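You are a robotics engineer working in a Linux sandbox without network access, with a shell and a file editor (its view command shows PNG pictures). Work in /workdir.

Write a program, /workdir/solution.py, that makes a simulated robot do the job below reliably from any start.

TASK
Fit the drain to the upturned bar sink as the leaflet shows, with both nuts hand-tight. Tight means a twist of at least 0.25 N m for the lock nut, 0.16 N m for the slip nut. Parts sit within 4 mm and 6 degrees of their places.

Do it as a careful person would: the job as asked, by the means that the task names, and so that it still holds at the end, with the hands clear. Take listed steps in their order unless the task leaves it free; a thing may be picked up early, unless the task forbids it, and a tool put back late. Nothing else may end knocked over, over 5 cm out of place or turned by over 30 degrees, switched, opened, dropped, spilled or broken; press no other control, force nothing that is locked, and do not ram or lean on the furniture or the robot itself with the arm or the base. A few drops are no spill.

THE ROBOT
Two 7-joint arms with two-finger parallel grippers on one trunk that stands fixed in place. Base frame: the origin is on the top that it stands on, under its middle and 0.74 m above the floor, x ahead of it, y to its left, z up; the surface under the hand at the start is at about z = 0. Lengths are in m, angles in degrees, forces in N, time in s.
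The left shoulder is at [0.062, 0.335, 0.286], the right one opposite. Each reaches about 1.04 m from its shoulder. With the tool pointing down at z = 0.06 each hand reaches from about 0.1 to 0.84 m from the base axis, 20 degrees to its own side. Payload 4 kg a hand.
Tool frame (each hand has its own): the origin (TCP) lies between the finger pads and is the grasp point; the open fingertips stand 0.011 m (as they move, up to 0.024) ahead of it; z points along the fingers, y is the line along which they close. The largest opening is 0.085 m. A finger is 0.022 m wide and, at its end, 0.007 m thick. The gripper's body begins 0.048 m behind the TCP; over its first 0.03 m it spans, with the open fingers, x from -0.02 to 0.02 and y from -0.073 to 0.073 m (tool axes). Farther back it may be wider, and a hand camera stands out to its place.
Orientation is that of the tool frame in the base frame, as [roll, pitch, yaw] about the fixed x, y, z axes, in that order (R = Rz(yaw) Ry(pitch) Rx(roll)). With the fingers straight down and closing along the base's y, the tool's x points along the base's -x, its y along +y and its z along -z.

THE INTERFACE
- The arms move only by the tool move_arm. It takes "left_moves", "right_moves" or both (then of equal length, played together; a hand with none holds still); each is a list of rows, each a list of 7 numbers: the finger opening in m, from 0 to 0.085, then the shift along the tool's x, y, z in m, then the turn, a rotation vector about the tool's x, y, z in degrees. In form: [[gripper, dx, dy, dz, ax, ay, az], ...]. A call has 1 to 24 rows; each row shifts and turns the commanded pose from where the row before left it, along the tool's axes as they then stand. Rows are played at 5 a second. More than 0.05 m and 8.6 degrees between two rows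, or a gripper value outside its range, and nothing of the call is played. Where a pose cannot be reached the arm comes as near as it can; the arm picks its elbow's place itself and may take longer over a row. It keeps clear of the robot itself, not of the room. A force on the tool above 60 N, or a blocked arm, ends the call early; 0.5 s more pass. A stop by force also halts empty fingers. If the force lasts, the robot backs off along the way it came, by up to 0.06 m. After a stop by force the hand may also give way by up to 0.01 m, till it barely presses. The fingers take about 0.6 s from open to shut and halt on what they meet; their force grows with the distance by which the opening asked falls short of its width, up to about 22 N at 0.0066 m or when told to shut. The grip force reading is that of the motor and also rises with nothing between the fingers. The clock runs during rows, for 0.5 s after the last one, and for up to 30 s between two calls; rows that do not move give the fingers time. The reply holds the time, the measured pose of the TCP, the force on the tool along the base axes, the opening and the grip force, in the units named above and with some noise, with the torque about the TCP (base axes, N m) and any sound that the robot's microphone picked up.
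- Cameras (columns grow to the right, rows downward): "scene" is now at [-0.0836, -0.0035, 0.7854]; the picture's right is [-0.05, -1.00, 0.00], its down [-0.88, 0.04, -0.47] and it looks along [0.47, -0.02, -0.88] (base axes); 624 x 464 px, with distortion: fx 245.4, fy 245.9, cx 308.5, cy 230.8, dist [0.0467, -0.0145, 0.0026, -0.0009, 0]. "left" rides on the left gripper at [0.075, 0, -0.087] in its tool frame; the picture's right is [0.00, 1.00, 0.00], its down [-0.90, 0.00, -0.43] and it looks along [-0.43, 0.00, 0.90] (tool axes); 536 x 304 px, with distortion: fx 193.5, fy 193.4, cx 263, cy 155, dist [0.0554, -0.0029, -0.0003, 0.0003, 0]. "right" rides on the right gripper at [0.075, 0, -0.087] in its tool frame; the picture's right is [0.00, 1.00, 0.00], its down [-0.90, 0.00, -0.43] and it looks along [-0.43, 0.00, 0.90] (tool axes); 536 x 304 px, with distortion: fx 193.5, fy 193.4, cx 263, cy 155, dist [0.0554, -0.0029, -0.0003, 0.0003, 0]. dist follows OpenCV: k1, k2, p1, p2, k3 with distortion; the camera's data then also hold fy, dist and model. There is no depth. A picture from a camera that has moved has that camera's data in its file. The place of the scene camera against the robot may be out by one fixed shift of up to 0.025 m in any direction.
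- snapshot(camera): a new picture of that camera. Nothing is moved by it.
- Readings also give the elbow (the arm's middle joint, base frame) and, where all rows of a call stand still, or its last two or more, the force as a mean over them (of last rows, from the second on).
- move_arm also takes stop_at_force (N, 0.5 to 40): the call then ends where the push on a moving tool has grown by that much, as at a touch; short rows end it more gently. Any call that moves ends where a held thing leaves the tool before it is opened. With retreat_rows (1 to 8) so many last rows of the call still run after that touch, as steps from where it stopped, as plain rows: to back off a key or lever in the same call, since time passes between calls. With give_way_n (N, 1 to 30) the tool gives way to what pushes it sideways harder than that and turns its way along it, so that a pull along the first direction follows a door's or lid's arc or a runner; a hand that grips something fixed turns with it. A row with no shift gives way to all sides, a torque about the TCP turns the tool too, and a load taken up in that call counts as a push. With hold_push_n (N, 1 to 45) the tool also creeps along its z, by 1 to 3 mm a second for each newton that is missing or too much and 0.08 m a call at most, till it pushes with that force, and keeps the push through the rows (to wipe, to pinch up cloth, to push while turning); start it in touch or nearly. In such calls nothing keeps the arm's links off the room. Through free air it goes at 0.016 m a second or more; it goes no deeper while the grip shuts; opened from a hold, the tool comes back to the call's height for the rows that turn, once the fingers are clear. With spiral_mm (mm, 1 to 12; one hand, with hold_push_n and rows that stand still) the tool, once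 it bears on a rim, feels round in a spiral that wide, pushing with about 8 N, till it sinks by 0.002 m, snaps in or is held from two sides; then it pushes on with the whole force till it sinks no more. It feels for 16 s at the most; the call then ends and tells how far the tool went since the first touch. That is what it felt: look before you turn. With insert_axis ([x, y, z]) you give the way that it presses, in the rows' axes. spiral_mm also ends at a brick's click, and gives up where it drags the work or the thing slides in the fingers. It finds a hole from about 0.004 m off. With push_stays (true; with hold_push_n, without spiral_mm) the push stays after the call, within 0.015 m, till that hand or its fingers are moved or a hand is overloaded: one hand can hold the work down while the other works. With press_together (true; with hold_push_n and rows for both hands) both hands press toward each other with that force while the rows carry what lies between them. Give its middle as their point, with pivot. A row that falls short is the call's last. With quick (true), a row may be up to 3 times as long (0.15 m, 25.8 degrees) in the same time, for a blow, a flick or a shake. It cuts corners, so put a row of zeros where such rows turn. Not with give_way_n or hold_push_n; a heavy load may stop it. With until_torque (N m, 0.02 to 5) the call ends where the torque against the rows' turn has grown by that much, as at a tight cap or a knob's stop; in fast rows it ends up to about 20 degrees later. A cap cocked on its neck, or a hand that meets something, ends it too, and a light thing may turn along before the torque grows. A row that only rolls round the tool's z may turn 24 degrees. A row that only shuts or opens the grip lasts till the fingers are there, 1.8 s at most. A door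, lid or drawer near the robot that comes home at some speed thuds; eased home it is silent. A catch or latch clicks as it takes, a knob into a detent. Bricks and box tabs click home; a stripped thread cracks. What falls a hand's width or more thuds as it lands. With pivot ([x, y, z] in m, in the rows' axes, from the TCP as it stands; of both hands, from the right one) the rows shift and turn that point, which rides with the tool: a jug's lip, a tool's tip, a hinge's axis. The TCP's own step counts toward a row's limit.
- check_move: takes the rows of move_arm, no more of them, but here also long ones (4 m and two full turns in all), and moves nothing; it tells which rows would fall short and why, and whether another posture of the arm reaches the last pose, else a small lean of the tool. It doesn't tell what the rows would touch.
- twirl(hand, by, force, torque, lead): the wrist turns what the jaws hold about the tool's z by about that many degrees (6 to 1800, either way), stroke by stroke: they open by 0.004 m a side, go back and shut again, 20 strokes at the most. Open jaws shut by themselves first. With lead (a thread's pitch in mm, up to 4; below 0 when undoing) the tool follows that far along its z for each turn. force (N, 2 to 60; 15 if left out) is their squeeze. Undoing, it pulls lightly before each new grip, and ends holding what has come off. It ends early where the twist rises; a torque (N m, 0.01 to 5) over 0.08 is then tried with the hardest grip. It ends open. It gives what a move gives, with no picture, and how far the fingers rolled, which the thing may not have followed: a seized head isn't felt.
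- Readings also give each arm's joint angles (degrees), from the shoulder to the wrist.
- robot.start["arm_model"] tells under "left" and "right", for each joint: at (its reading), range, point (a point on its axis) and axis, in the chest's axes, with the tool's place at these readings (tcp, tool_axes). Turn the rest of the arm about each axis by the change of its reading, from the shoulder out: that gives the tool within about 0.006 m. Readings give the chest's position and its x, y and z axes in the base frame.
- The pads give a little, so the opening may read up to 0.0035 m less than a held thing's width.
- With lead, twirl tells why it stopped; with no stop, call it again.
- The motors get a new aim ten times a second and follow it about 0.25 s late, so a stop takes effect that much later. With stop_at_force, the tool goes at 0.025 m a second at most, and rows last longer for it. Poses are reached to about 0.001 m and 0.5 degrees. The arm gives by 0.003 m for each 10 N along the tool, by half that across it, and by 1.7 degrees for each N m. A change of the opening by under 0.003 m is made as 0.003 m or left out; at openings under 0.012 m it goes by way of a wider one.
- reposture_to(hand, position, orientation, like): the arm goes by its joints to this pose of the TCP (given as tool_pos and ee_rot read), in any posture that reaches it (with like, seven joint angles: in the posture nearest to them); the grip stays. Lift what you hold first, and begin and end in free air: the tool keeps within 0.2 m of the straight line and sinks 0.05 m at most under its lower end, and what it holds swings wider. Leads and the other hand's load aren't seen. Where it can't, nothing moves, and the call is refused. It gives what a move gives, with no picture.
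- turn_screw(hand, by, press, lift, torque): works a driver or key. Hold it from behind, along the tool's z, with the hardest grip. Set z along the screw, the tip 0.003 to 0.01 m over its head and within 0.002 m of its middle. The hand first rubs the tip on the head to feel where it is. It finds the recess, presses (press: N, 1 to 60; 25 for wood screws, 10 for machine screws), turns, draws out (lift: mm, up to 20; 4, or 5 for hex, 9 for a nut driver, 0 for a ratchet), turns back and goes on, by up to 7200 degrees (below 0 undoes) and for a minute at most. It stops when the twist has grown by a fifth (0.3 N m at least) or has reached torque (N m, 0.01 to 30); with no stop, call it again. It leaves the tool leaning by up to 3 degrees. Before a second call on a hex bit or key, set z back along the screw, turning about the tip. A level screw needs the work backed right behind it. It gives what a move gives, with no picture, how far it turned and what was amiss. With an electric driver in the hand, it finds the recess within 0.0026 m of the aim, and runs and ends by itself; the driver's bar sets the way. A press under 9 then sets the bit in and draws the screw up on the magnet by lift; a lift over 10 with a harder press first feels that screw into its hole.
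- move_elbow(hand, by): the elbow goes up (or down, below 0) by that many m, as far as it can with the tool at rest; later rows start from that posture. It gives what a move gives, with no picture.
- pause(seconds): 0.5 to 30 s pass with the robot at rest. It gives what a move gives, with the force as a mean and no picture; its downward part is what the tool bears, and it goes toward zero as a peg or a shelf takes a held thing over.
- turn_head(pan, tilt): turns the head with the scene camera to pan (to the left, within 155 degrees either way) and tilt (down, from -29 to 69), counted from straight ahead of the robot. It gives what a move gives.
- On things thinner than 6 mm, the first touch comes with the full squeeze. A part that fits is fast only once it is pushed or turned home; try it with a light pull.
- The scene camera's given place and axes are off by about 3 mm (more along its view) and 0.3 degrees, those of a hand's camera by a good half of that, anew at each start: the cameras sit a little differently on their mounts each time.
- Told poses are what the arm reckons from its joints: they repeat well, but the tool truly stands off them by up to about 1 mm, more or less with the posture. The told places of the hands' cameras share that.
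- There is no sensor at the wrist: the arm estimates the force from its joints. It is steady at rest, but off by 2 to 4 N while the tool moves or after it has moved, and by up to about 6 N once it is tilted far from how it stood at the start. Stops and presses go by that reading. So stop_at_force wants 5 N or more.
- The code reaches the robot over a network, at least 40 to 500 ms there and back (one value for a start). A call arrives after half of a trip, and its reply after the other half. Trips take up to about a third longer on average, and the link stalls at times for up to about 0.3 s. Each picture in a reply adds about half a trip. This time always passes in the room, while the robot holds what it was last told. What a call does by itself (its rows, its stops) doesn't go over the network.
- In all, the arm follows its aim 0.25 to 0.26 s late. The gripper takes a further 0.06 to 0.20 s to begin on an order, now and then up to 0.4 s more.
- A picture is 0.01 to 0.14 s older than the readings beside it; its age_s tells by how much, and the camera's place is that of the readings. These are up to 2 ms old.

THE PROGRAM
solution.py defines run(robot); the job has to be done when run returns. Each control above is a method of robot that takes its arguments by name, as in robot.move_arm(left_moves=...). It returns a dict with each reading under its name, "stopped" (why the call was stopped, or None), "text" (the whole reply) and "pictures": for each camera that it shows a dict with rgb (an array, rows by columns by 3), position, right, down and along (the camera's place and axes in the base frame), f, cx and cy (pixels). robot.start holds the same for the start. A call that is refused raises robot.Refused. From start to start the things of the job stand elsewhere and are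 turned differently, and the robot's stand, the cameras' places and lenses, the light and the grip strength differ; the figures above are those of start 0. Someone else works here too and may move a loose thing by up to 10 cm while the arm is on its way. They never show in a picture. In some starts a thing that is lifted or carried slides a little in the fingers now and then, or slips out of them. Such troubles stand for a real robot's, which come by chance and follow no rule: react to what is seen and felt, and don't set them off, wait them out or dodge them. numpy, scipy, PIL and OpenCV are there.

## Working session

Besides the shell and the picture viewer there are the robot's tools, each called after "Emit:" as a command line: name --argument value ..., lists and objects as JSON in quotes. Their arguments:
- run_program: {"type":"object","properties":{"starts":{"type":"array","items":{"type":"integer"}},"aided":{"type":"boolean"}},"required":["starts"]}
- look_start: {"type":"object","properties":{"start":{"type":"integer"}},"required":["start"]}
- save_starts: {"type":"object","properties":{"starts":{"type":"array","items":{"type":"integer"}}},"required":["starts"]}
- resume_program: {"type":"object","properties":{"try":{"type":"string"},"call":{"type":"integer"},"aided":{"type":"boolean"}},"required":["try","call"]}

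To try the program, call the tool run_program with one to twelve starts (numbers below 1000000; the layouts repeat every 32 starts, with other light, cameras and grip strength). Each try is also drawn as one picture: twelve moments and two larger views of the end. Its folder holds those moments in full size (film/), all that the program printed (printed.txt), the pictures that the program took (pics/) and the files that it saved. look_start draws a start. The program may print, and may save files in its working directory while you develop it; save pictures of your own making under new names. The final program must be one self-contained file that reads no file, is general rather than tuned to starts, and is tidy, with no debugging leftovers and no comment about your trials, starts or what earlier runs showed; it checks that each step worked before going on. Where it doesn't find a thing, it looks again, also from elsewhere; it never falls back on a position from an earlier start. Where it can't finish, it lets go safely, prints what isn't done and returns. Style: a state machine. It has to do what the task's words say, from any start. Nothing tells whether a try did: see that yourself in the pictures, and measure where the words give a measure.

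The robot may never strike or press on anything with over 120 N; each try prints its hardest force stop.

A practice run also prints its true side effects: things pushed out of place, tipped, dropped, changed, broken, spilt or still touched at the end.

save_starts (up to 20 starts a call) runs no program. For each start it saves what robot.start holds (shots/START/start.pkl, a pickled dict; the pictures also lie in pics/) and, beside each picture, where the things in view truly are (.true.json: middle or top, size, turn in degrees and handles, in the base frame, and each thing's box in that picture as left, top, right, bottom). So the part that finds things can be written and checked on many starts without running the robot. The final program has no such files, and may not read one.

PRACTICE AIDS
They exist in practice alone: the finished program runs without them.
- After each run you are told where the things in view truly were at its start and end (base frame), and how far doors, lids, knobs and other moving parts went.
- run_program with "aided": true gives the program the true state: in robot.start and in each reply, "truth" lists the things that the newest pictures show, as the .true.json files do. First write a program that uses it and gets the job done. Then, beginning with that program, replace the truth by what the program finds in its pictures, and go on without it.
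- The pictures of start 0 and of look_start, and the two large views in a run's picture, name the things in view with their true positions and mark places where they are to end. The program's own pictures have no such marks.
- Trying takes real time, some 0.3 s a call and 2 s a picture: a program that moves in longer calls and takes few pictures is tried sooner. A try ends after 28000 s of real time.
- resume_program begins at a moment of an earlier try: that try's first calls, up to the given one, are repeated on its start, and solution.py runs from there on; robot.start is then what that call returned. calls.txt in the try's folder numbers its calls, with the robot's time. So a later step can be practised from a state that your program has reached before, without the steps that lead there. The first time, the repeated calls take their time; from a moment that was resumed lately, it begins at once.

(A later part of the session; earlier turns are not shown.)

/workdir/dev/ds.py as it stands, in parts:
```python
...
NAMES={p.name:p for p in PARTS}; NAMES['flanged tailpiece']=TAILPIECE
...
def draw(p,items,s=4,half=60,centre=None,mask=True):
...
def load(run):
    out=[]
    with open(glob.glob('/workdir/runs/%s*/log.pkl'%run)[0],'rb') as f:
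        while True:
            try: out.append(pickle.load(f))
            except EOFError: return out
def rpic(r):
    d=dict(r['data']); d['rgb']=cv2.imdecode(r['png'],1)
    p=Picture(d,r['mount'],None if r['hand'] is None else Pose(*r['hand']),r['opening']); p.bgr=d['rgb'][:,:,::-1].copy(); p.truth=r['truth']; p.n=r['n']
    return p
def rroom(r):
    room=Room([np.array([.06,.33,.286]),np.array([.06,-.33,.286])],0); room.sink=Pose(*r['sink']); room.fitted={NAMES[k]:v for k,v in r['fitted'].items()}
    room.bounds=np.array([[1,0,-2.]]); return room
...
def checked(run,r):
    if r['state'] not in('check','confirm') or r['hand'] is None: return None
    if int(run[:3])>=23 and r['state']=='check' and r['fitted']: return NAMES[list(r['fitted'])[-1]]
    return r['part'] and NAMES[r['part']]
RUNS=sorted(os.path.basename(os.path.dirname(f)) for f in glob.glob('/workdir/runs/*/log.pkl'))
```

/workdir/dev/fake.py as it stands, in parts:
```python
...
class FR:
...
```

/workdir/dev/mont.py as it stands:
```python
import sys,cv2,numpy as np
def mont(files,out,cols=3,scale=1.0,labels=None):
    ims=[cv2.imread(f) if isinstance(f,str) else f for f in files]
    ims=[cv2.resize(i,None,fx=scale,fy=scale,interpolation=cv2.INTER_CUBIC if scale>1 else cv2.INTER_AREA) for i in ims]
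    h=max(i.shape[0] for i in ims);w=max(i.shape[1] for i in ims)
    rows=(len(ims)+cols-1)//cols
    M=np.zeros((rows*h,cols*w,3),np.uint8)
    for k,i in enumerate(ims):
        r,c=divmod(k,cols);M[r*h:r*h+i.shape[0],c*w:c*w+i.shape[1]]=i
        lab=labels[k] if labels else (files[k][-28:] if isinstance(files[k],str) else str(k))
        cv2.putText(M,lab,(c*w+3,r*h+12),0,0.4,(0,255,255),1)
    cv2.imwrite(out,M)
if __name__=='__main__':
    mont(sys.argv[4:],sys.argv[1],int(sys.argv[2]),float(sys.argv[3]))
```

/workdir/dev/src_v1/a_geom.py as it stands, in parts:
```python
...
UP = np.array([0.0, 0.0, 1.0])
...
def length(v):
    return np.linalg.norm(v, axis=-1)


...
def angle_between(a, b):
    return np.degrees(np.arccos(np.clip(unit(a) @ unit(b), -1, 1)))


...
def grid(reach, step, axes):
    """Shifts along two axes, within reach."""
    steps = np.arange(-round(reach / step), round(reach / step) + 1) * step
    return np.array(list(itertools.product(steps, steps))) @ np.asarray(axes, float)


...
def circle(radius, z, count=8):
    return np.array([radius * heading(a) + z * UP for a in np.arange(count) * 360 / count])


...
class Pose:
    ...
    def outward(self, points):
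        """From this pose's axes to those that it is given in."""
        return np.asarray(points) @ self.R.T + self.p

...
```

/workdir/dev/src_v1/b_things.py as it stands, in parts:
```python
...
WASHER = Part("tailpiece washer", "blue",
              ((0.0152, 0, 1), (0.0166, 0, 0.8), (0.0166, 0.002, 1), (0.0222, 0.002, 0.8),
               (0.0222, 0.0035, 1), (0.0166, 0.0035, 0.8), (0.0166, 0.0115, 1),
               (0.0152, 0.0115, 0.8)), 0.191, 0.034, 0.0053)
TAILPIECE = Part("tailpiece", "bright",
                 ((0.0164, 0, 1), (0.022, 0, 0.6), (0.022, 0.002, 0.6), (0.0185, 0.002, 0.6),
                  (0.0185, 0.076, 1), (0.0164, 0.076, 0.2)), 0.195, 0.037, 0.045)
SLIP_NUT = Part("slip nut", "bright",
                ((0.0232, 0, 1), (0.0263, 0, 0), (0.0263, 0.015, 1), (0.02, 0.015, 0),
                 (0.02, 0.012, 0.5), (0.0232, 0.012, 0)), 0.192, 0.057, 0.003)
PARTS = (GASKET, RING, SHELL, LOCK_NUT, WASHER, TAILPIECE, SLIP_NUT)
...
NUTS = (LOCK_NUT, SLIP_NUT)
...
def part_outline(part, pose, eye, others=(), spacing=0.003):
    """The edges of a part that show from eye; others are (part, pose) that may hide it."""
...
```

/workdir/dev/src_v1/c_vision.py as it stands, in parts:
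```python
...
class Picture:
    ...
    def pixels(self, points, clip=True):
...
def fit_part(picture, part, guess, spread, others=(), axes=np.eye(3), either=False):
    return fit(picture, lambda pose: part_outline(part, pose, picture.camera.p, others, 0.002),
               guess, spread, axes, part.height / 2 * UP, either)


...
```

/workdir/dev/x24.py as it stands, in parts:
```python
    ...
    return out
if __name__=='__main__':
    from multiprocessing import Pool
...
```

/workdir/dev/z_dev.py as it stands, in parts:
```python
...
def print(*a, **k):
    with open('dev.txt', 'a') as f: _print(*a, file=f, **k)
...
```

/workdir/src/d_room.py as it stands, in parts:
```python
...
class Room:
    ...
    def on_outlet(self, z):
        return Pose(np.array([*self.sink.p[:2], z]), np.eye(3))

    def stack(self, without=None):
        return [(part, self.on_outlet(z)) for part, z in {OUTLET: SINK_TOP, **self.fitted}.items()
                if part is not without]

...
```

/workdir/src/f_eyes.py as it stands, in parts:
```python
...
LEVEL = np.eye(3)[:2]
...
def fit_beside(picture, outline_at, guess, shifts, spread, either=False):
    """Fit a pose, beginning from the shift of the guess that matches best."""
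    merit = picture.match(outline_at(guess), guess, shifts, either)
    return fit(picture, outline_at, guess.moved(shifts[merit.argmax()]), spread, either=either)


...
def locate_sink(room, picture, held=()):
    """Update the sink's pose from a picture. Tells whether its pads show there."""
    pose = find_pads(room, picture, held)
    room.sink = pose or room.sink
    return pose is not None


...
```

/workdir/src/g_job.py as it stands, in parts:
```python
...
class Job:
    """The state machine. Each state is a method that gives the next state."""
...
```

```bash
cd /workdir && cat src/b_things.py src/c_vision.py
```

```text
# ---------------------------------------------------------------------------- the things

SINK_TOP = 0.127
SINK_HALF = (0.124, 0.116)                  # half width of the bowl at the table and on top
RIM_TOP, RIM_WIDTH = 0.003, 0.026           # the flat rim on which the bowl stands
PAD_SPAN, PAD_HALF = (0.0647, 0.0985), 0.0596  # a pad's distances from the outlet; half length
REST_TOP = 0.018
OUTLET_TOP = 0.193
PITCH = 0.0022

# Weights of red, green and blue that make a material stand out, and the level it passes.
TINTS = {"black": ((-0.33, -0.33, -0.33), -0.75), "dark": ((-0.33, -0.33, -0.33), -9.0),
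         "red": ((1.0, -1.5, 0.0), 0.05), "brass": ((0.0, 1.0, -1.2), -0.15),
         "blue": ((-1.2, 0.0, 1.0), 0.05), "bright": ((0.0, 0.0, 1.0), 0.0),
         "light": ((0.25, 0.4, 0.35), 0.0), "grey": ((-0.6, 0.0, 1.0), 0.0)}


@dataclass(eq=False)
class Part:
    """A turned part. Its origin is the middle of its foot, the right way up.

    A face with a tone below 0 is in the dark unless the part is upside down."""
    name: str
    tint: str
    profile: tuple      # corners (radius, height, tone of the face to the next corner)
    seat: float         # height of its foot where it is put on
    width: float = 0.0  # what the jaws close on
    grip: float = 0.0   # height of the fingertips over its foot

    def __post_init__(self):
        self.profile = np.array(self.profile, float)
        corners = self.profile[:, :2]
        self.radius, self.height = corners.max(axis=0)
        self.cloud = np.vstack([circle(r, z, 12)       # points all over its surface
                                for a, b in zip(corners, np.roll(corners, -1, axis=0))
                                for r, z in np.linspace(a, b, int(length(b - a) / 0.012) + 2)[1:]])

    def radius_at(self, z):
        """The outer radius at these heights; zero above and below the part."""
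        outside = self.profile[1:self.profile[:, 1].argmax() + 1]
        return np.interp(z, outside[:, 1], outside[:, 0], left=0, right=0)


def band(inner, outer, height, wall=1.0):
    return (inner, 0, 1), (outer, 0, wall), (outer, height, 1), (inner, height, wall)


OUTLET = Part("outlet", "bright", ((0, 0, 1), (0.0425, 0, 1), (0.0425, 0.010, 1),
                                   (0.023, 0.037, 1), (0.023, 0.066, 1), (0, 0.066, 1)), SINK_TOP)
GASKET = Part("rubber gasket", "black", band(0.043, 0.0538, 0.003), 0.127, 0.011)
RING = Part("friction ring", "red", band(0.043, 0.054, 0.002), 0.130, 0.011)
SHELL = Part("lock shell", "bright",
             ((0.044, 0, 1), (0.053, 0, 1), (0.053, 0.004, 1), (0.0287, 0.0335, 0.6), (0.0287, 0.042, 1),
              (0.024, 0.042, 0), (0.024, 0.0335, -0.6), (0.044, 0.009, -0.6)), 0.132, 0.057, 0.033)
LOCK_NUT = Part("lock nut", "brass", band(0.0242, 0.027, 0.009, 0.5), 0.183, 0.057, 0.0015)
WASHER = Part("tailpiece washer", "blue",
              ((0.0152, 0, 1), (0.0166, 0, 0.8), (0.0166, 0.002, 1), (0.0222, 0.002, 0.8),
               (0.0222, 0.0035, 1), (0.0166, 0.0035, 0.8), (0.0166, 0.0115, 1),
               (0.0152, 0.0115, 0.8)), 0.191, 0.034, 0.0053)
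TAILPIECE = Part("tailpiece", "bright",
                 ((0.0164, 0, 1), (0.022, 0, 0.6), (0.022, 0.002, 0.6), (0.0185, 0.002, 0.6),
                  (0.0185, 0.076, 1), (0.0164, 0.076, 0.2)), 0.195, 0.037, 0.045)
SLIP_NUT = Part("slip nut", "bright",
                ((0.0232, 0, 1), (0.0263, 0, 0), (0.0263, 0.015, 1), (0.02, 0.015, 0),
                 (0.02, 0.012, 0.5), (0.0232, 0.012, 0)), 0.192, 0.057, 0.003)
PARTS = (GASKET, RING, SHELL, LOCK_NUT, WASHER, TAILPIECE, SLIP_NUT)
RINGS = (GASKET, RING)
PERCHED = (TAILPIECE, SLIP_NUT)     # these go onto a part that only lies loose in its place
WALL, WALL_WIDTH = 0.0485, 0.011    # mean radius and width of a ring's wall, and of the shell's lip
ROLLING = {TAILPIECE: 90, SHELL: 126}       # tilt of the parts that can lie on their sides
NUTS = (LOCK_NUT, SLIP_NUT)
TIGHT_SEAT = {LOCK_NUT: 0.174, SLIP_NUT: 0.185}


def upright(pose):
    return pose.axis[2] > 0.7


def on_side(pose):
    return abs(pose.axis[2]) < 0.7


def on_sink(pose):
    return pose.p[2] > SINK_TOP - 0.02


def pinched(part, pose):
    """Whether a part is too wide for the jaws as it lies, and so is taken by its wall."""
    return part in RINGS or (part is SHELL and pose.axis[2] < 0)


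def span(part, pose):
    """What the jaws close on when they take a part as it lies."""
    if pinched(part, pose):
        return WALL_WIDTH
    return part.width if upright(pose) or part is not WASHER else 2 * part.radius


def cast(part, origin, rays):
    """How far along each ray the part is met (in its own frame), and that face's tone."""
    r0, z0, tone = part.profile.T[:, :, None]
    r1, z1, _ = np.roll(part.profile, -1, axis=0).T[:, :, None]
    flat = z0 == z1
    with np.errstate(all="ignore"):
        t = (z0 - origin[2]) / rays[:, 2]
        r = np.hypot(origin[0] + t * rays[:, 0], origin[1] + t * rays[:, 1])
        depth = np.where(flat & ((r - r0) * (r - r1) <= 0) & (t > 0), t, np.inf)
        slope = (r1 - r0) / (z1 - z0)
        level = r0 + slope * (origin[2] - z0)
        a = rays[:, 0] ** 2 + rays[:, 1] ** 2 - (slope * rays[:, 2]) ** 2
        b = rays[:, :2] @ origin[:2] - slope * rays[:, 2] * level
        root = np.sqrt(b * b - a * (origin[:2] @ origin[:2] - level ** 2))
        for t in ((-b - root) / a, (-b + root) / a):
            z = origin[2] + t * rays[:, 2]
            met = ~flat & ((z - z0) * (z - z1) <= 0) & (t > 0) & (t < depth)
            depth = np.where(met, t, depth)
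    nearest = depth.min(axis=0)
    return nearest, np.where(np.isfinite(nearest), tone[depth.argmin(axis=0), 0], 0.0)


@dataclass
class Outline:
    """Points on visible edges, in the thing's own frame."""
    points: np.ndarray
    tangents: np.ndarray
    falls: np.ndarray   # the way across the edge in which the tint gets weaker
    free: np.ndarray    # true where the edge borders on whatever lies behind the thing
    tint: str           # that sets the thing off from what lies behind it

    def only(self, keep):
        return Outline(self.points[keep], self.tangents[keep], self.falls[keep], self.free[keep], self.tint)


def part_outline(part, pose, eye, others=(), spacing=0.003):
    """The edges of a part that show from eye; others are (part, pose) that may hide it."""
    origin = pose.inward(eye)
    points, tangents = [], []
    for (r0, z0, _), (r1, z1, _) in zip(part.profile, np.roll(part.profile, -1, axis=0)):
        angles = np.arange(0, 2 * np.pi, spacing / r0)
        spokes = np.column_stack([np.cos(angles), np.sin(angles), 0 * angles])
        points.append(r0 * spokes + z0 * UP)
        tangents.append(np.cross(UP, spokes))
        if abs(z1 - z0) < spacing:
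            continue
        cosine = (r0 + (r1 - r0) / (z1 - z0) * (origin[2] - z0)) / (length(origin[:2]) + 1e-9)
        for side in (-1, 1) if abs(cosine) < 1 else ():
            spoke = heading(bearing(origin) + side * np.degrees(np.arccos(cosine)))
            start, run = r0 * spoke + z0 * UP, (r1 - r0) * spoke + (z1 - z0) * UP
            shares = np.arange(spacing / 2, length(run), spacing)[:, None] / length(run)
            points.append(start + shares * run)
            tangents.append(np.tile(unit(run), (len(shares), 1)))
    points, tangents = np.vstack(points), np.vstack(tangents)
    rays = points - origin
    across = unit(np.cross(rays, tangents))
    sides = np.vstack([rays - 1e-4 * across, rays + 1e-4 * across])
    depth, tone = cast(part, origin, sides)
    tone = np.abs(tone) if pose.axis[2] < 0 else np.maximum(tone, 0)
    tint = part.tint
    if on_side(pose):       # its faces are lit differently, and steel mirrors the table
        tone, tint = np.ceil(tone), "grey" if tint == "bright" and not on_sink(pose) else tint
    for other, at in others:
        hidden = cast(other, at.inward(eye), sides @ pose.R.T @ at.R)[0] < 0.995 * depth
        depth[hidden], tone[hidden] = np.inf, 0.0
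    (depth_a, depth_b), (tone_a, tone_b) = depth.reshape(2, -1), tone.reshape(2, -1)
    keep = np.abs(np.minimum(depth_a, depth_b) - 1) * length(rays) < 0.004
    keep &= np.abs(tone_a - tone_b) > 0.3
    falls = across * np.sign(tone_a - tone_b)[:, None]
    return Outline(points, tangents, falls, np.isinf(np.maximum(depth_a, depth_b)), tint).only(keep)


def pad_outline(sink, eye, others=(), spacing=0.004):
    """The edges of the sink's two pads; the sink's x runs from the outlet to a pad."""
    rows = []
    for side in (-1, 1):
        for x, fall in zip(PAD_SPAN, (-1, 1)):
            rows += [(side * x, y, 0.0008, 0, 1, 0, side * fall, 0, 0)
                     for y in np.arange(0.004 - PAD_HALF, PAD_HALF - 0.003, 1.5 * spacing)]
        for end in (-1, 1):
            rows += [(side * x, end * PAD_HALF, 0.0008, 1, 0, 0, 0, end, 0)
                     for x in np.arange(PAD_SPAN[0] + 0.003, PAD_SPAN[1] - 0.002, spacing / 2)]
    points, tangents, falls = np.hsplit(np.array(rows, float), 3)
    keep = np.ones(len(points), bool)
    for other, at in others:
        keep &= cast(other, at.inward(eye), (sink.outward(points) - eye) @ at.R)[0] > 1
    return Outline(points, tangents, falls, np.ones(len(points), bool), "dark").only(keep)


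# ---------------------------------------------------------------------------- the gripper

WIDEST = 0.085
PAD_WIDTH = 0.022
PALM = -0.048
CAMERA = np.array([0.075, 0.0, -0.087])
CAMERA_VIEW = unit(np.array([-0.43, 0.0, 0.90]))


def fingertip(opening):
    """How far the fingertips stand ahead of the TCP."""
    return np.interp(opening, [0, 0.02, 0.034, 0.044, 0.058, 0.07, 0.085],
                     [0.024, 0.0243, 0.0232, 0.0222, 0.0195, 0.0165, 0.011])


def gripper_blocks(opening):
    """Corners of the convex blocks of the fingers, knuckles and palm, in the tool frame."""
    tip, inner = fingertip(opening), opening / 2
    knuckle = 0.056 + 0.2 * opening
    slices = (((0.011, inner, inner + 0.007, tip), (0.012, inner, inner + 0.015, tip - 0.02),
               (0.013, inner, inner + 0.018, tip - 0.04)),
              ((0.02, inner, inner + 0.024, tip - 0.04), (0.02, 0.01, knuckle, tip - 0.066),
               (0.02, 0.01, knuckle, -0.078)),
              ((0.02, 0, 0.04, PALM), (0.036, 0, 0.04, -0.08)))
    return [np.array([(sx * x, side * y, z) for x, y0, y1, z in block
                      for sx in (-1, 1) for y in (y0, y1)])
            for block in slices for side in (-1, 1)]


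# ---------------------------------------------------------------------------- pictures

TABLE_COLOUR = np.array([1.25, 1.0, 0.74], np.float32)     # where grey has equal channels


class Picture:
    """A colour-balanced picture and its camera. mount corrects the camera's told place."""

    def __init__(self, data, mount, hand=None, opening=None):
        self.told = Pose(np.array(data["position"], float),
                         np.column_stack([data[k] for k in ("right", "down", "along")]))
        self.focal = np.array([data["f"], data.get("fy", data["f"])])
        self.middle = np.array([data["cx"], data["cy"]])
        self.lens = np.array(data.get("dist", np.zeros(5)), float)
        self.hand, self.opening = hand, opening
        self.remount(mount)
        self.size = np.array(data["rgb"].shape[1::-1])
        self.cover = np.zeros(data["rgb"].shape[:2], np.uint8)      # 1 gripper, 2 border
        if hand is not None:
            for block in gripper_blocks(opening):
                corners = self.pixels(hand.outward(block), clip=False).round().astype(np.int32)
                cv2.fillConvexPoly(self.cover, cv2.convexHull(corners), 1)
            self.cover = cv2.dilate(self.cover, np.ones((5, 5), np.uint8))
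        self.cover = np.pad(self.cover[3:-3, 3:-3], 3, constant_values=2)
        self.balance(data["rgb"].astype(np.float32) + 1)
        self.slopes = {}

    def remount(self, mount):
        self.camera = self.told.carrying(Pose(mount[:3], turn(mount[3:])))

    def balance(self, rgb):
        """Scale the colours by the table's, and note where the bare table shows."""
        soft = cv2.blur(rgb, (3, 3))
        red, blue = np.log(soft[..., 0] / soft[..., 1]), np.log(soft[..., 2] / soft[..., 1])
        brown = (red > 0.1) & (red < 0.45) & (blue < -0.15) & (blue > -0.55) & (soft[..., 1] > 45)
        table = np.median(soft[brown], axis=0) if brown.mean() > 0.02 else 115 * TABLE_COLOUR
        self.colour = rgb * (TABLE_COLOUR / table)
        self.table = ((np.abs(red - np.log(table[0] / table[1])) < 0.075)
                      & (np.abs(blue - np.log(table[2] / table[1])) < 0.12)
                      & (np.abs(np.log(soft[..., 1] / table[1])) < 0.45))

    def pixels(self, points, clip=True):
        local = self.camera.inward(points)
        depth = np.maximum(local[..., 2], 1e-3)
        x, y = local[..., 0] / depth, local[..., 1] / depth
        r2 = np.minimum(x * x + y * y, 3.0)
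        k1, k2, p1, p2, k3 = self.lens
        scale = 1 + r2 * (k1 + r2 * (k2 + r2 * k3)) + 2 * (p1 * y + p2 * x) * (r2 < 3)
        uv = np.stack([x * scale + p2 * r2, y * scale + p1 * r2], -1) * self.focal + self.middle
        return np.clip(uv, 0, self.size - 1) if clip else uv

    def at(self, image, uv):
        index = (uv + 0.5).astype(np.intp)
        return image[index[..., 1], index[..., 0]]

    def sees(self, points, uv=None):
        """Which points are in the picture and not behind the gripper."""
        cover = self.at(self.cover, self.pixels(points) if uv is None else uv)
        if self.hand is None:
            return cover == 0
        between_jaws = np.abs((points - self.hand.p) @ self.hand.R[:, 1]) < self.opening / 2
        return cover <= between_jaws

    def shows_table(self, points):
        """Whether bare table shows where these points would be."""
        return np.mean(self.sees(points) & self.at(self.table, self.pixels(points))) > 0.8

    def bare(self, strict):
        """Where the table shows in whole patches; with strict, not printed card of its colour."""
        bare, size = self.table & (self.cover == 0), 5
        if strict:
            shade = cv2.GaussianBlur(np.log(self.colour[..., 1]), (0, 0), 1.0)
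            bare &= np.hypot(*np.gradient(shade)) < 0.06
            size = 11 if self.hand is None else 25
        return cv2.morphologyEx(bare.astype(np.uint8), cv2.MORPH_OPEN, np.ones((size, size), np.uint8)) > 0

    def ground(self, z, step):
        """Points on the level z, one for each step x step pixels."""
        uv = np.mgrid[2:self.size[0] - 2:step, 2:self.size[1] - 2:step].reshape(2, -1).T
        uv = uv[self.at(self.cover, uv) == 0]
        matrix = np.array([[self.focal[0], 0, self.middle[0]], [0, self.focal[1], self.middle[1]],
                           [0, 0, 1]])
        flat = cv2.undistortPoints(uv[:, None].astype(float), matrix, self.lens)[:, 0]
        rays = np.column_stack([flat, np.ones(len(flat))]) @ self.camera.R.T
        rays = rays[unit(rays)[:, 2] < -0.3]
        return self.camera.p + rays * ((z - self.camera.p[2]) / rays[:, 2:])

    def tinted(self, tint):
        return self.colour @ np.array(TINTS[tint][0], np.float32)

    def slope(self, tint):
        """Per pixel, the way in which the tint falls off: a vector of length 0 to 1."""
        if tint not in self.slopes:
            field = cv2.GaussianBlur(np.maximum(self.tinted(tint), TINTS[tint][1]), (0, 0), 0.8)
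            fall = -np.dstack(np.gradient(field)[::-1])
            weak = 0.05 if tint in ("bright", "dark", "light") else 0.02
            self.slopes[tint] = fall / np.hypot(length(fall), weak)[..., None]
        return self.slopes[tint]

    def trace(self, outline, pose):
        """An outline's pixels, and its normals toward the weaker tint."""
        uv, along, across = (self.pixels(pose.outward(outline.points + 1e-4 * step), clip=False)
                             for step in (0, outline.tangents, outline.falls))
        normals = unit(along - uv) @ np.array([[0.0, 1.0], [-1.0, 0.0]])
        return uv, normals * np.sign(np.sum(normals * (across - uv), axis=1))[:, None]

    def amid_table(self, outline, pose):
        """Whether bare table shows along most of an outline."""
        uv, normals = self.trace(outline.only(outline.free & self.sees(pose.outward(outline.points))), pose)
        return self.at(self.table, np.clip(uv + 4 * normals, 0, self.size - 1)).sum() > 0.6 * len(uv)

    def match(self, outline, pose, shifts=np.zeros((1, 3)), either=False):
        """How well the outline lies on edges, from 0 to 1, for each shift of the pose.

        With either, a border against the background may be darker or brighter."""
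        if len(outline.points) < 8:
            return np.zeros(len(shifts))
        points = pose.outward(outline.points) + shifts[:, None]
        uv, normals = self.pixels(points), self.trace(outline, pose)[1]
        agree = np.zeros(uv.shape[:2])
        for name, own in ((outline.tint, outline.free), ("light", ~outline.free)):
            agree[:, own] = np.sum(self.at(self.slope(name), uv[:, own]) * normals[own], axis=-1)
        agree = np.where(outline.free & either, np.abs(agree), agree)
        seen = self.sees(points, uv)
        return np.sum(agree * seen, axis=1) / np.maximum(seen.sum(axis=1), 0.5 * len(normals))

    def edges(self, outline, pose, reach, either=False):
        """The edges within reach pixels of an outline: model points, pixels and normals."""
        outline = outline.only(self.sees(pose.outward(outline.points)))
        uv, normals = self.trace(outline, pose)
        steps = np.arange(-reach - 1, reach + 1.1, 0.5)
        line = uv[:, None] + steps[:, None] * normals[:, None]
        values = np.where(outline.free[:, None], *(
            ndimage.map_coordinates(cv2.GaussianBlur(self.tinted(name), (0, 0), 0.6),
                                    [line[..., 1], line[..., 0]], order=1)
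            for name in (outline.tint, "light")))
        fall, steps = values[:, :-2] - values[:, 2:], steps[1:-1]
        fall = np.where((outline.free & either)[:, None], np.abs(fall), fall)
        peaks = (fall[:, 1:-1] >= fall[:, :-2]) & (fall[:, 1:-1] > fall[:, 2:]) & (fall[:, 1:-1] > 0.025)
        merit = peaks * np.sqrt(np.abs(fall[:, 1:-1])) / (1 + (steps[1:-1] / reach) ** 2)
        best, found = merit.argmax(axis=1) + 1, peaks.any(axis=1)
        before, top, after = (fall[np.arange(len(uv)), best + k] for k in (-1, 0, 1))
        offset = steps[best] + 0.25 * (before - after) / np.minimum(before - 2 * top + after, -1e-9)
        return outline.points[found], (uv + offset[:, None] * normals)[found], normals[found]


def solve(misses, x, spread):
    """Robust least squares on misses in pixels, with a prior of that spread about zero."""
    for _ in range(4):
        miss = misses(x)
        slopes = np.column_stack([(misses(x + step) - miss) * 100 for step in np.diag(spread / 100)])
        weighted = slopes.T / (1 + (miss / 0.6) ** 2)
        x = x - spread * np.linalg.solve(weighted @ slopes + 2 * np.eye(len(x)),
                                         weighted @ miss + 2 * x / spread)
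    return x


def edge_misses(picture, pose, edges):
    points, uv, normals = edges
    return np.sum((picture.pixels(pose.outward(points), clip=False) - uv) * normals, axis=1)


def nudged(pose, x, axes=np.eye(3), pivot=np.zeros(3)):
    """The pose shifted by x[:3] and turned by x[3:] along axes, about a point of its own."""
    R = turn(axes @ x[3:]) @ pose.R
    return Pose(pose.outward(pivot) + axes @ x[:3] - R @ pivot, R)


def fit(picture, outline_at, guess, spread, axes=np.eye(3), pivot=np.zeros(3), either=False):
    """Draw a pose onto the edges in a picture. Gives its match and the pose."""
    x, spread, pose = np.zeros(6), np.maximum(spread, 1e-6), guess
    for reach in (3, 2, 1.5):
        edges = picture.edges(outline_at(pose), pose, reach, either)
        x = solve(lambda x: edge_misses(picture, nudged(guess, x, axes, pivot), edges), x, spread)
        pose = nudged(guess, x, axes, pivot)
    return picture.match(outline_at(pose), pose, either=either)[0], pose


def fit_part(picture, part, guess, spread, others=(), axes=np.eye(3), either=False):
    return fit(picture, lambda pose: part_outline(part, pose, picture.camera.p, others, 0.002),
               guess, spread, axes, part.height / 2 * UP, either)


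def misfit(picture, part, pose):
    """The mean distance of a part's outline from the edges, in pixels: a finer test than a match."""
    outline = part_outline(part, pose, picture.camera.p, (), 0.002)
    misses = np.abs(edge_misses(picture, pose, picture.edges(outline, pose, 3)))
    return 2 - np.sum(np.maximum(2 - misses, 0)) / max(picture.sees(pose.outward(outline.points)).sum(), 1)


def search_sink(picture):
    """Where in a picture the sink's top is most likely to be."""
    cell, half = 0.004, 28
    x, y = np.mgrid[-0.2:1.0:cell, -0.8:0.8:cell]
    level = np.dstack([x, y, np.full_like(x, SINK_TOP)])
    uv = picture.pixels(level).astype(np.float32)
    flat = cv2.remap(np.minimum(picture.tinted("bright"), 1.6), uv[..., 0], uv[..., 1],
                     cv2.INTER_LINEAR)
    flat[~picture.sees(level)] = 1.0
    offsets = np.dstack(np.mgrid[-half:half + 1, -half:half + 1]) * cell
    best = (-np.inf, None)
    for yaw in range(0, 180, 5):
        out, along = np.abs(offsets @ heading(yaw)[:2]), np.abs(offsets @ heading(yaw + 90)[:2])
        pads = (out > PAD_SPAN[0]) & (out < PAD_SPAN[1]) & (along < PAD_HALF)
        steel = ~pads & (np.maximum(out, along) < 0.108) & (length(offsets) > 0.06)
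        dark, bright, square = (cv2.filter2D(image, -1, (mask / mask.sum()).astype(np.float32))
                                for image, mask in ((flat, pads), (flat, steel), (flat ** 2, steel)))
        merit = bright - dark - np.sqrt(np.maximum(square - bright ** 2, 0))
        peak = np.unravel_index(merit.argmax(), merit.shape)
        if merit[peak] > best[0]:
            best = (merit[peak], Pose(level[peak], turn(yaw * UP)))
    return best[1]


def lying(part, middle, axis):
    """The pose of a part with this axis that rests on the level of middle, below that point."""
    R = frame_along(axis)
    rise = np.max(-(part.profile[:, 1] - part.height / 2) * axis[2]
                  + part.profile[:, 0] * length(axis[:2]))
    return Pose(middle + rise * UP - part.height / 2 * axis, R)


def search_part(picture, part, axis, spots):
    """The best few of the spots for a part that rests there with this axis: match and pose."""
    if not len(spots):
        return []
    either = spots[0, 2] >= SINK_TOP - 0.001
    tiles = (picture.pixels(spots) // 64) @ [1, 100]
    merit = np.zeros(len(spots))
    for tile in np.unique(tiles):
        here = np.flatnonzero(tiles == tile)
        middle = spots[here].mean(axis=0)
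        pose = lying(part, middle, axis)
        outline = part_outline(part, pose, picture.camera.p, (), part.radius / 4.5)
        merit[here] = picture.match(outline, pose, spots[here] - middle, either)
    poses = []
    while len(poses) < 6 and merit.max() > 0.28:
        best = spots[merit.argmax()]
        poses.append((merit.max(), lying(part, best, axis)))
        merit[length(spots - best) < 0.015] = 0
    return poses
```

```bash
cd /workdir/dev && cat ds.py && python3 - <<'E'
from fake import *
L=[r for r in load('100_start7') if r['n'] in (648,653,753,759)]
ims=[]
for r in L:
    job=Job(FR()); room=job.room; room.sink=Pose(*r['sink']); room.fitted={NAMES[k]:v for k,v in r['fitted'].items() if k!='slip nut'}
    pic=rpic(r); locate_sink(room,pic)
    seat=room.on_outlet(SLIP_NUT.seat); others=room.stack(without=SLIP_NUT)
    m,p=fit_part(pic,SLIP_NUT,seat,(4e-4,4e-4,0.001,0,0,0),others,either=True)
    m2,p2=fit_part(pic,SLIP_NUT,seat,(2e-3,2e-3,0.002,0,0,0),others,either=True)
    print(r['n'],m,m2,np.round((p2.p-seat.p)*1000,1), r['truth'].get('slip nut',{}).get('centre'))
    im=cv2.imdecode(r['png'],1); c=pic.pixels(seat.p).astype(int); S=6
    big=cv2.resize(im,None,fx=S,fy=S,interpolation=cv2.INTER_CUBIC); raw=big.copy()
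    o=part_outline(SLIP_NUT,p,pic.camera.p,others,0.002)
    for u in pic.pixels(p.outward(o.points)): cv2.circle(big,tuple(((u+.5)*S).astype(int)),1,(255,0,0),-1)
    sl=np.s_[max(0,(c[1]-55)*S):max(0,(c[1]-55)*S)+90*S,(c[0]-40)*S:(c[0]+40)*S]
    ims.append(np.vstack([raw[sl],big[sl]]))
cv2.imwrite('/tmp/a.png',np.hstack(ims)[...,::-1])
E
```

```text
import sys,glob,json,re,os,time,cv2,numpy as np
sys.path.insert(0,'/workdir/dev')
from mont import mont
src=''.join(open(f).read() for f in sorted(glob.glob('/workdir/src/[a-z]_*.py')))
exec(compile(src,'sol','exec'))
A0=np.column_stack([[0,1,0],[-0.9026,0,-0.4307],[-0.4307,0,0.9026]])
NAMES={p.name:p for p in PARTS}; NAMES['flanged tailpiece']=TAILPIECE
def pic(f,opening=0.085,mount=np.zeros(6)):
    d=json.load(open(f.replace('.png','.json'))); d['rgb']=cv2.imread(f)[:,:,::-1].copy()
    hand=None
    if 'scene' not in f:
        R=np.column_stack([d[k] for k in('right','down','along')])@A0.T
        hand=Pose(np.array(d['position'])-R@CAMERA,R)
    p=Picture(d,mount,hand,opening); p.bgr=d['rgb'][:,:,::-1].copy(); p.f=f
    return p
def truth(k):
    T={}
    for c in('scene','left','right'):
        for t in json.load(open('/workdir/shots/%d/pics/000_%s.true.json'%(k%32,c)))['things']: T[t['name']]=t
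    return T
def draw(p,items,s=4,half=60,centre=None,mask=True):
    im=cv2.resize(p.bgr,None,fx=s,fy=s,interpolation=cv2.INTER_CUBIC)
    if mask:
        for c in cv2.findContours(cv2.resize((p.cover==0).astype(np.uint8),None,fx=s,fy=s,interpolation=0),cv2.RETR_LIST,cv2.CHAIN_APPROX_NONE)[0]: cv2.polylines(im,[c],True,(255,255,0),1)
    U=[]
    for o,pose in items:
        uv,n=p.trace(o,pose);U.append(uv)
        for a,b in zip((uv+.5)*s-.5,n):
            cv2.circle(im,tuple(int(v*16) for v in a),14,(0,255,0),-1,cv2.LINE_AA,4)
    if centre is None:
        U=np.vstack(U);centre=(U.min(0)+U.max(0))/2
    if half is None: return im
    return cv2.getRectSubPix(im,(int(2*half*s),int(2*half*s)),tuple(float(v) for v in np.array(centre)*s))
import pickle
def load(run):
    out=[]
    with open(glob.glob('/workdir/runs/%s*/log.pkl'%run)[0],'rb') as f:
        while True:
            try: out.append(pickle.load(f))
            except EOFError: return out
def rpic(r):
    d=dict(r['data']); d['rgb']=cv2.imdecode(r['png'],1)
    p=Picture(d,r['mount'],None if r['hand'] is None else Pose(*r['hand']),r['opening']); p.bgr=d['rgb'][:,:,::-1].copy(); p.truth=r['truth']; p.n=r['n']
    return p
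def rroom(r):
    room=Room([np.array([.06,.33,.286]),np.array([.06,-.33,.286])],0); room.sink=Pose(*r['sink']); room.fitted={NAMES[k]:v for k,v in r['fitted'].items()}
    room.bounds=np.array([[1,0,-2.]]); return room
def tpose(r,part):
    t=r['truth'].get(part.name)
    return t and Pose(np.array(t['centre'])-part.height/2*UP,np.eye(3))
def crop(p,point,half=50,s=4):
    return draw(p,[],s,half,p.pixels(np.array(point)),False)

def checked(run,r):
    if r['state'] not in('check','confirm') or r['hand'] is None: return None
    if int(run[:3])>=23 and r['state']=='check' and r['fitted']: return NAMES[list(r['fitted'])[-1]]
    return r['part'] and NAMES[r['part']]
RUNS=sorted(os.path.basename(os.path.dirname(f)) for f in glob.glob('/workdir/runs/*/log.pkl'))
648 0.4001554288255262 0.6600698366662117 [ 1.4  0.3 -0.3] [0.291, -0.235, 0.199]
653 0.8239727821650541 0.8383523840157406 [-0.3  0.2  1.4] [0.291, -0.235, 0.199]
753 0.8596015886917839 0.8711561157863722 [0.3 0.3 0.4] [0.291, -0.235, 0.199]
759 0.8431894642472394 0.8648127608027352 [-0.7 -0.1  1.1] [0.291, -0.235, 0.199]
```

View /tmp/a.png

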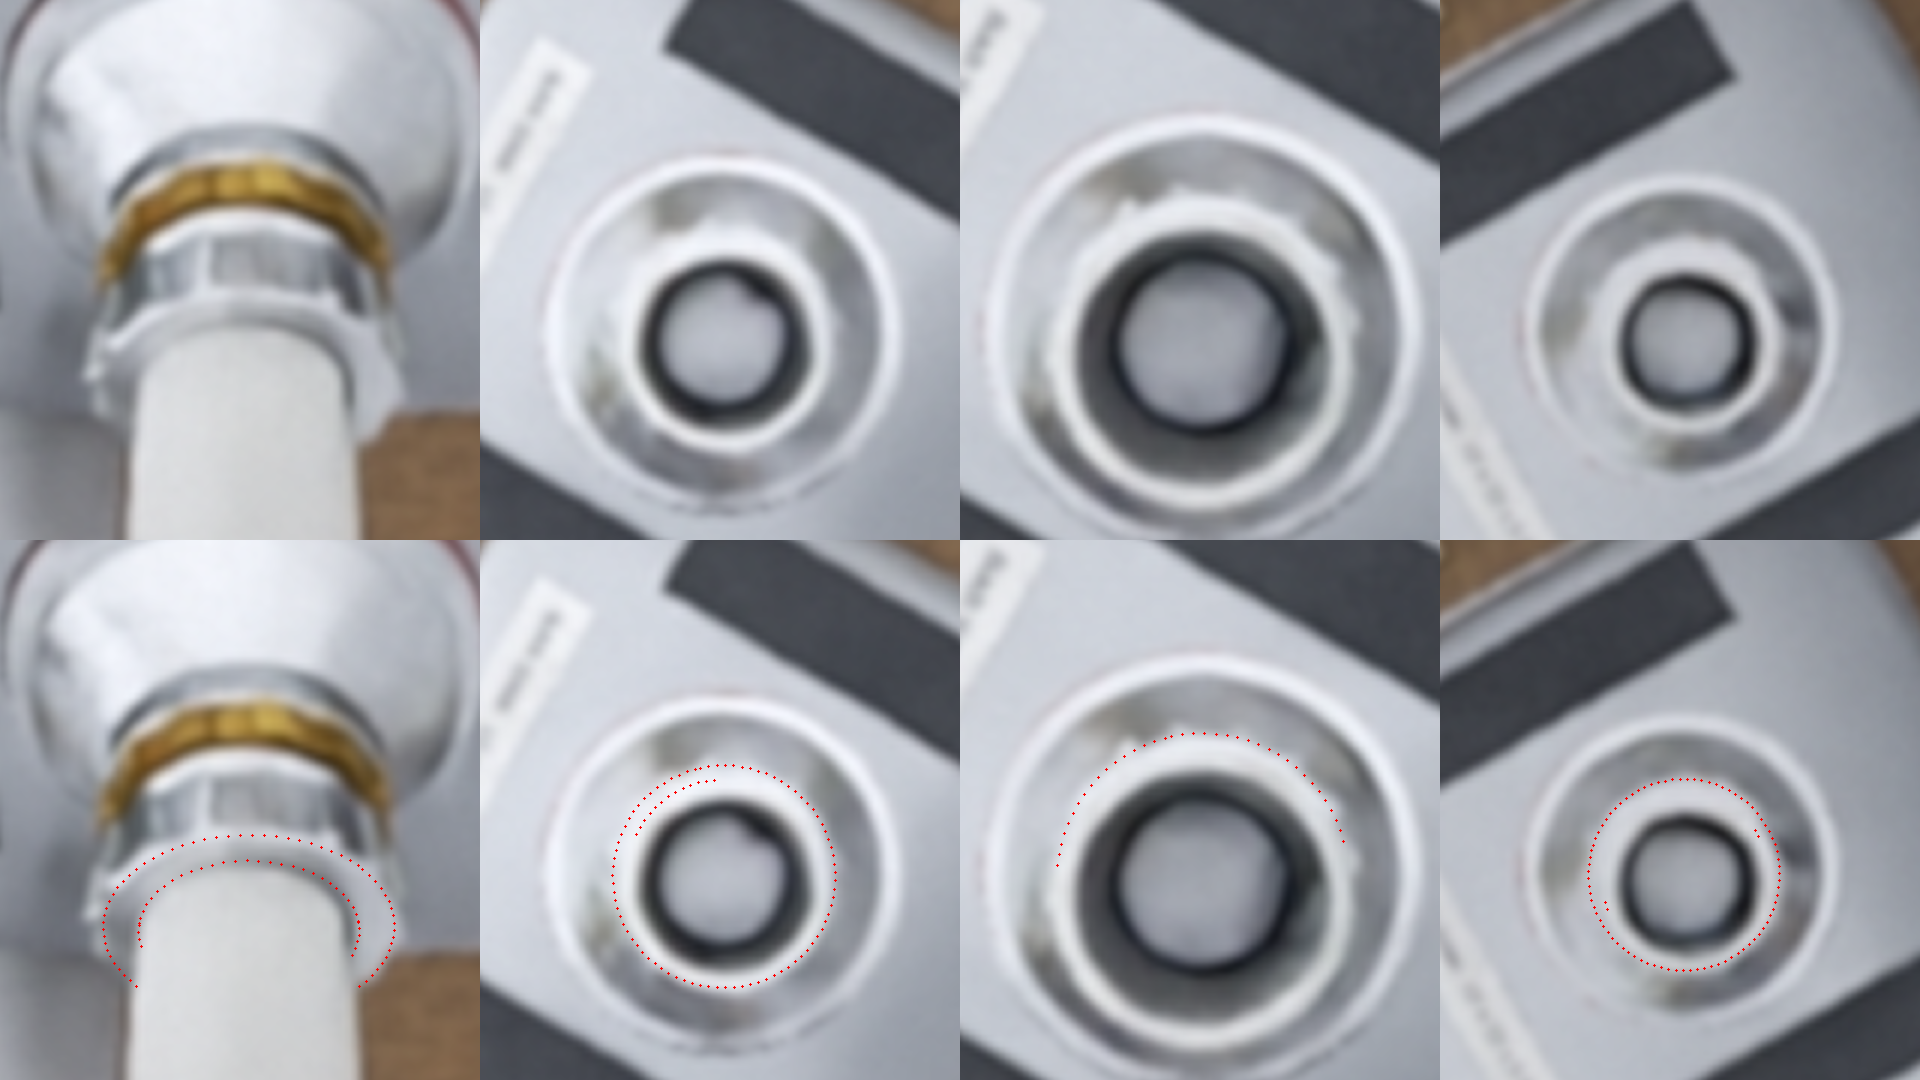

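```bash
cd /workdir/dev && cat > seat3.py <<'E'
from ds import *
from multiprocessing import Pool
SP={'tight':(4e-4,4e-4,0.001,0,0,0),'mid':(1e-3,1e-3,0.001,0,0,0),'loose':(2e-3,2e-3,0.0015,0,0,0)}
def one(run):
    out=[]
    try: L=load(run)
    except Exception: return out
    for r in L:
        if r['state']!='check' or r['hand'] is None or not r['truth'] or r['sink'] is None: continue
        part=checked(run,r)
        if part is None: continue
        t=r['truth'].get(part.name)
        room=rroom(r); room.fitted.pop(part,None); p=rpic(r)
        look=angle_between(p.camera.R[:,2],-UP)
        if look<30 or not locate_sink(room,p): continue
        tests=[(part,t)]
        nxt=PARTS.index(part)+1
        for q,tt in tests:
            there=bool(tt) and length(np.array(tt['centre'])[:2]-room.sink.p[:2])<0.004 and abs(tt['centre'][2]-q.height/2-q.seat)<0.004 and tt['tilt']<6
            if not tt and q is WASHER: continue
            others=room.stack(without=q); seat=room.on_outlet(q.seat)
            ms=[fit_part(p,q,seat,s,others,either=True)[0] for s in SP.values()]
            sh=fit_beside(p,lambda pose:part_outline(q,pose,p.camera.p,others,0.002),seat,grid(0.0016,0.0005,LEVEL),SP['tight'],True)[0]
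            out.append((run,r['n'],q.name,there,ms+[sh]))
        if nxt<len(PARTS) and PARTS[nxt] in NUTS+(TAILPIECE,WASHER) and there:
            q=PARTS[nxt]; room.fitted[part]=part.seat; others=room.stack(); seat=room.on_outlet(q.seat)
            ms=[fit_part(p,q,seat,s,others,either=True)[0] for s in SP.values()]
            sh=fit_beside(p,lambda pose:part_outline(q,pose,p.camera.p,others,0.002),seat,grid(0.0016,0.0005,LEVEL),SP['tight'],True)[0]
            out.append((run,r['n'],q.name,False,ms+[sh]))
    return out
if __name__=='__main__':
    runs=[r for r in RUNS if int(r[:3])>=40]
    print(len(runs))
    with Pool(os.cpu_count()) as P: R=sum(P.map(one,runs,1),[])
    pickle.dump(R,open('/tmp/seat3.pkl','wb'))
    for part in PARTS:
        for there in (True,False):
            A=np.array([r[4] for r in R if r[2]==part.name and r[3]==there])
            if len(A): print('%-17s'%part.name,there,len(A),*[np.round(np.sort(A[:,k])[:5] if there else np.sort(A[:,k])[-5:],2) for k in range(4)])
E
time python3 seat3.py
```

```text
95
rubber gasket     True 78 [0.79 0.79 0.8  0.81 0.83] [0.83 0.84 0.84 0.84 0.85] [0.84 0.84 0.84 0.84 0.85] [0.83 0.84 0.84 0.84 0.85]
friction ring     True 77 [0.82 0.83 0.85 0.85 0.86] [0.81 0.85 0.85 0.85 0.85] [0.81 0.82 0.85 0.85 0.86] [0.81 0.83 0.85 0.85 0.85]
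friction ring     False 2 [0.06 0.88] [0.   0.87] [0.   0.87] [0.   0.87]
lock shell        True 78 [0.66 0.69 0.69 0.7  0.7 ] [0.67 0.69 0.69 0.7  0.7 ] [0.64 0.69 0.69 0.7  0.7 ] [0.65 0.67 0.7  0.71 0.71]
lock shell        False 4 [0.34 0.35 0.37 0.42] [0.43 0.46 0.48 0.5 ] [0.43 0.46 0.48 0.51] [0.42 0.46 0.47 0.51]
lock nut          True 74 [0.53 0.54 0.54 0.54 0.56] [0.51 0.52 0.53 0.54 0.56] [0.5  0.53 0.54 0.56 0.57] [0.5  0.52 0.53 0.56 0.57]
lock nut          False 82 [0.18 0.19 0.19 0.19 0.71] [0.19 0.19 0.2  0.21 0.71] [0.19 0.2  0.2  0.21 0.72] [0.19 0.2  0.22 0.24 0.71]
tailpiece washer  True 81 [0.78 0.82 0.83 0.83 0.84] [0.83 0.84 0.86 0.88 0.89] [0.82 0.85 0.89 0.9  0.9 ] [0.81 0.86 0.86 0.89 0.89]
tailpiece washer  False 94 [0.03 0.03 0.04 0.05 0.17] [0.04 0.04 0.04 0.05 0.17] [0.03 0.04 0.04 0.05 0.17] [0.05 0.07 0.07 0.08 0.16]
tailpiece         True 78 [0.7  0.73 0.74 0.75 0.75] [0.69 0.73 0.75 0.76 0.76] [0.74 0.75 0.77 0.77 0.77] [0.74 0.75 0.76 0.77 0.77]
tailpiece         False 96 [0.35 0.35 0.35 0.36 0.38] [0.35 0.35 0.35 0.36 0.38] [0.36 0.36 0.36 0.36 0.37] [0.37 0.37 0.37 0.37 0.38]
slip nut          True 81 [0.28 0.3  0.4  0.57 0.6 ] [0.35 0.41 0.59 0.62 0.69] [0.44 0.45 0.63 0.66 0.7 ] [0.63 0.64 0.65 0.68 0.7 ]
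slip nut          False 102 [0.45 0.45 0.49 0.78 0.82] [0.49 0.49 0.54 0.81 0.83] [0.47 0.47 0.51 0.83 0.83] [0.52 0.53 0.64 0.83 0.85]
real	1m15.045s
user	2m18.522s
sys	0m4.543s
```

```bash
cd /workdir/dev && python3 - <<'E'
from ds import *
R=pickle.load(open('/tmp/seat3.pkl','rb'))
S=[r for r in R if (r[2]=='slip nut' and ((r[3] and r[4][0]<0.62) or (not r[3] and r[4][3]>0.5))) or (r[2]=='lock nut' and not r[3] and r[4][0]>.5)]
ims=[]
for s in S:
    r=[x for x in load(s[0]) if x['n']==s[1]][0]; t=r['truth'].get(s[2])
    print(s[:4],np.round(s[4],2),t and (t['centre'],t['tilt']))
    p=rpic(r); room=rroom(r); room.fitted.pop(NAMES[s[2]],None); locate_sink(room,p); seat=room.on_outlet(NAMES[s[2]].seat)
    im=draw(p,[(part_outline(NAMES[s[2]],seat,p.camera.p,room.stack(),0.004),seat)],4,45,p.pixels(seat.p+0.01*UP),False)
    cv2.putText(im,'%s %d %s'%(s[0],s[1],s[3]),(4,14),0,0.5,(0,0,255),1); ims.append(im)
while len(ims)%4: ims.append(0*ims[0])
cv2.imwrite('/tmp/a.png',np.vstack([np.hstack(ims[k:k+4]) for k in range(0,len(ims),4)]))
E
```

```text
('046_start36', 414, 'slip nut', False) [0.42 0.49 0.47 0.52] ([0.197, -0.344, 0.008], 0)
('048_start45', 319, 'slip nut', True) [0.57 0.78 0.81 0.81] ([0.36, -0.03, 0.199], 0)
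('049_start46', 284, 'slip nut', False) [0.42 0.54 0.51 0.53] ([0.446, -0.446, 0.008], 0)
('053_start61', 431, 'slip nut', False) [0.78 0.81 0.83 0.83] ([0.36, -0.03, 0.199], 0)
('085_start76', 731, 'slip nut', False) [0.82 0.83 0.83 0.85] ([0.36, -0.031, 0.199], 0)
('100_start19', 237, 'lock nut', False) [0.71 0.71 0.72 0.71] ([0.36, -0.03, 0.187], 180)
('100_start7', 648, 'slip nut', True) [0.4  0.59 0.66 0.68] ([0.291, -0.235, 0.199], 0)
('100_start7', 1226, 'slip nut', True) [0.28 0.41 0.44 0.63] ([0.291, -0.235, 0.199], 0)
('100_start7', 1254, 'slip nut', True) [0.3  0.35 0.45 0.65] ([0.291, -0.235, 0.199], 0)
('100_start7', 1780, 'slip nut', False) [0.18 0.29 0.27 0.64] ([0.291, -0.235, 0.199], 0)
('100_start7', 1859, 'slip nut', True) [0.6  0.62 0.63 0.64] ([0.291, -0.235, 0.199], 0)
('100_start9', 442, 'slip nut', True) [0.6  0.78 0.78 0.78] ([0.29, -0.234, 0.199], 0)
```

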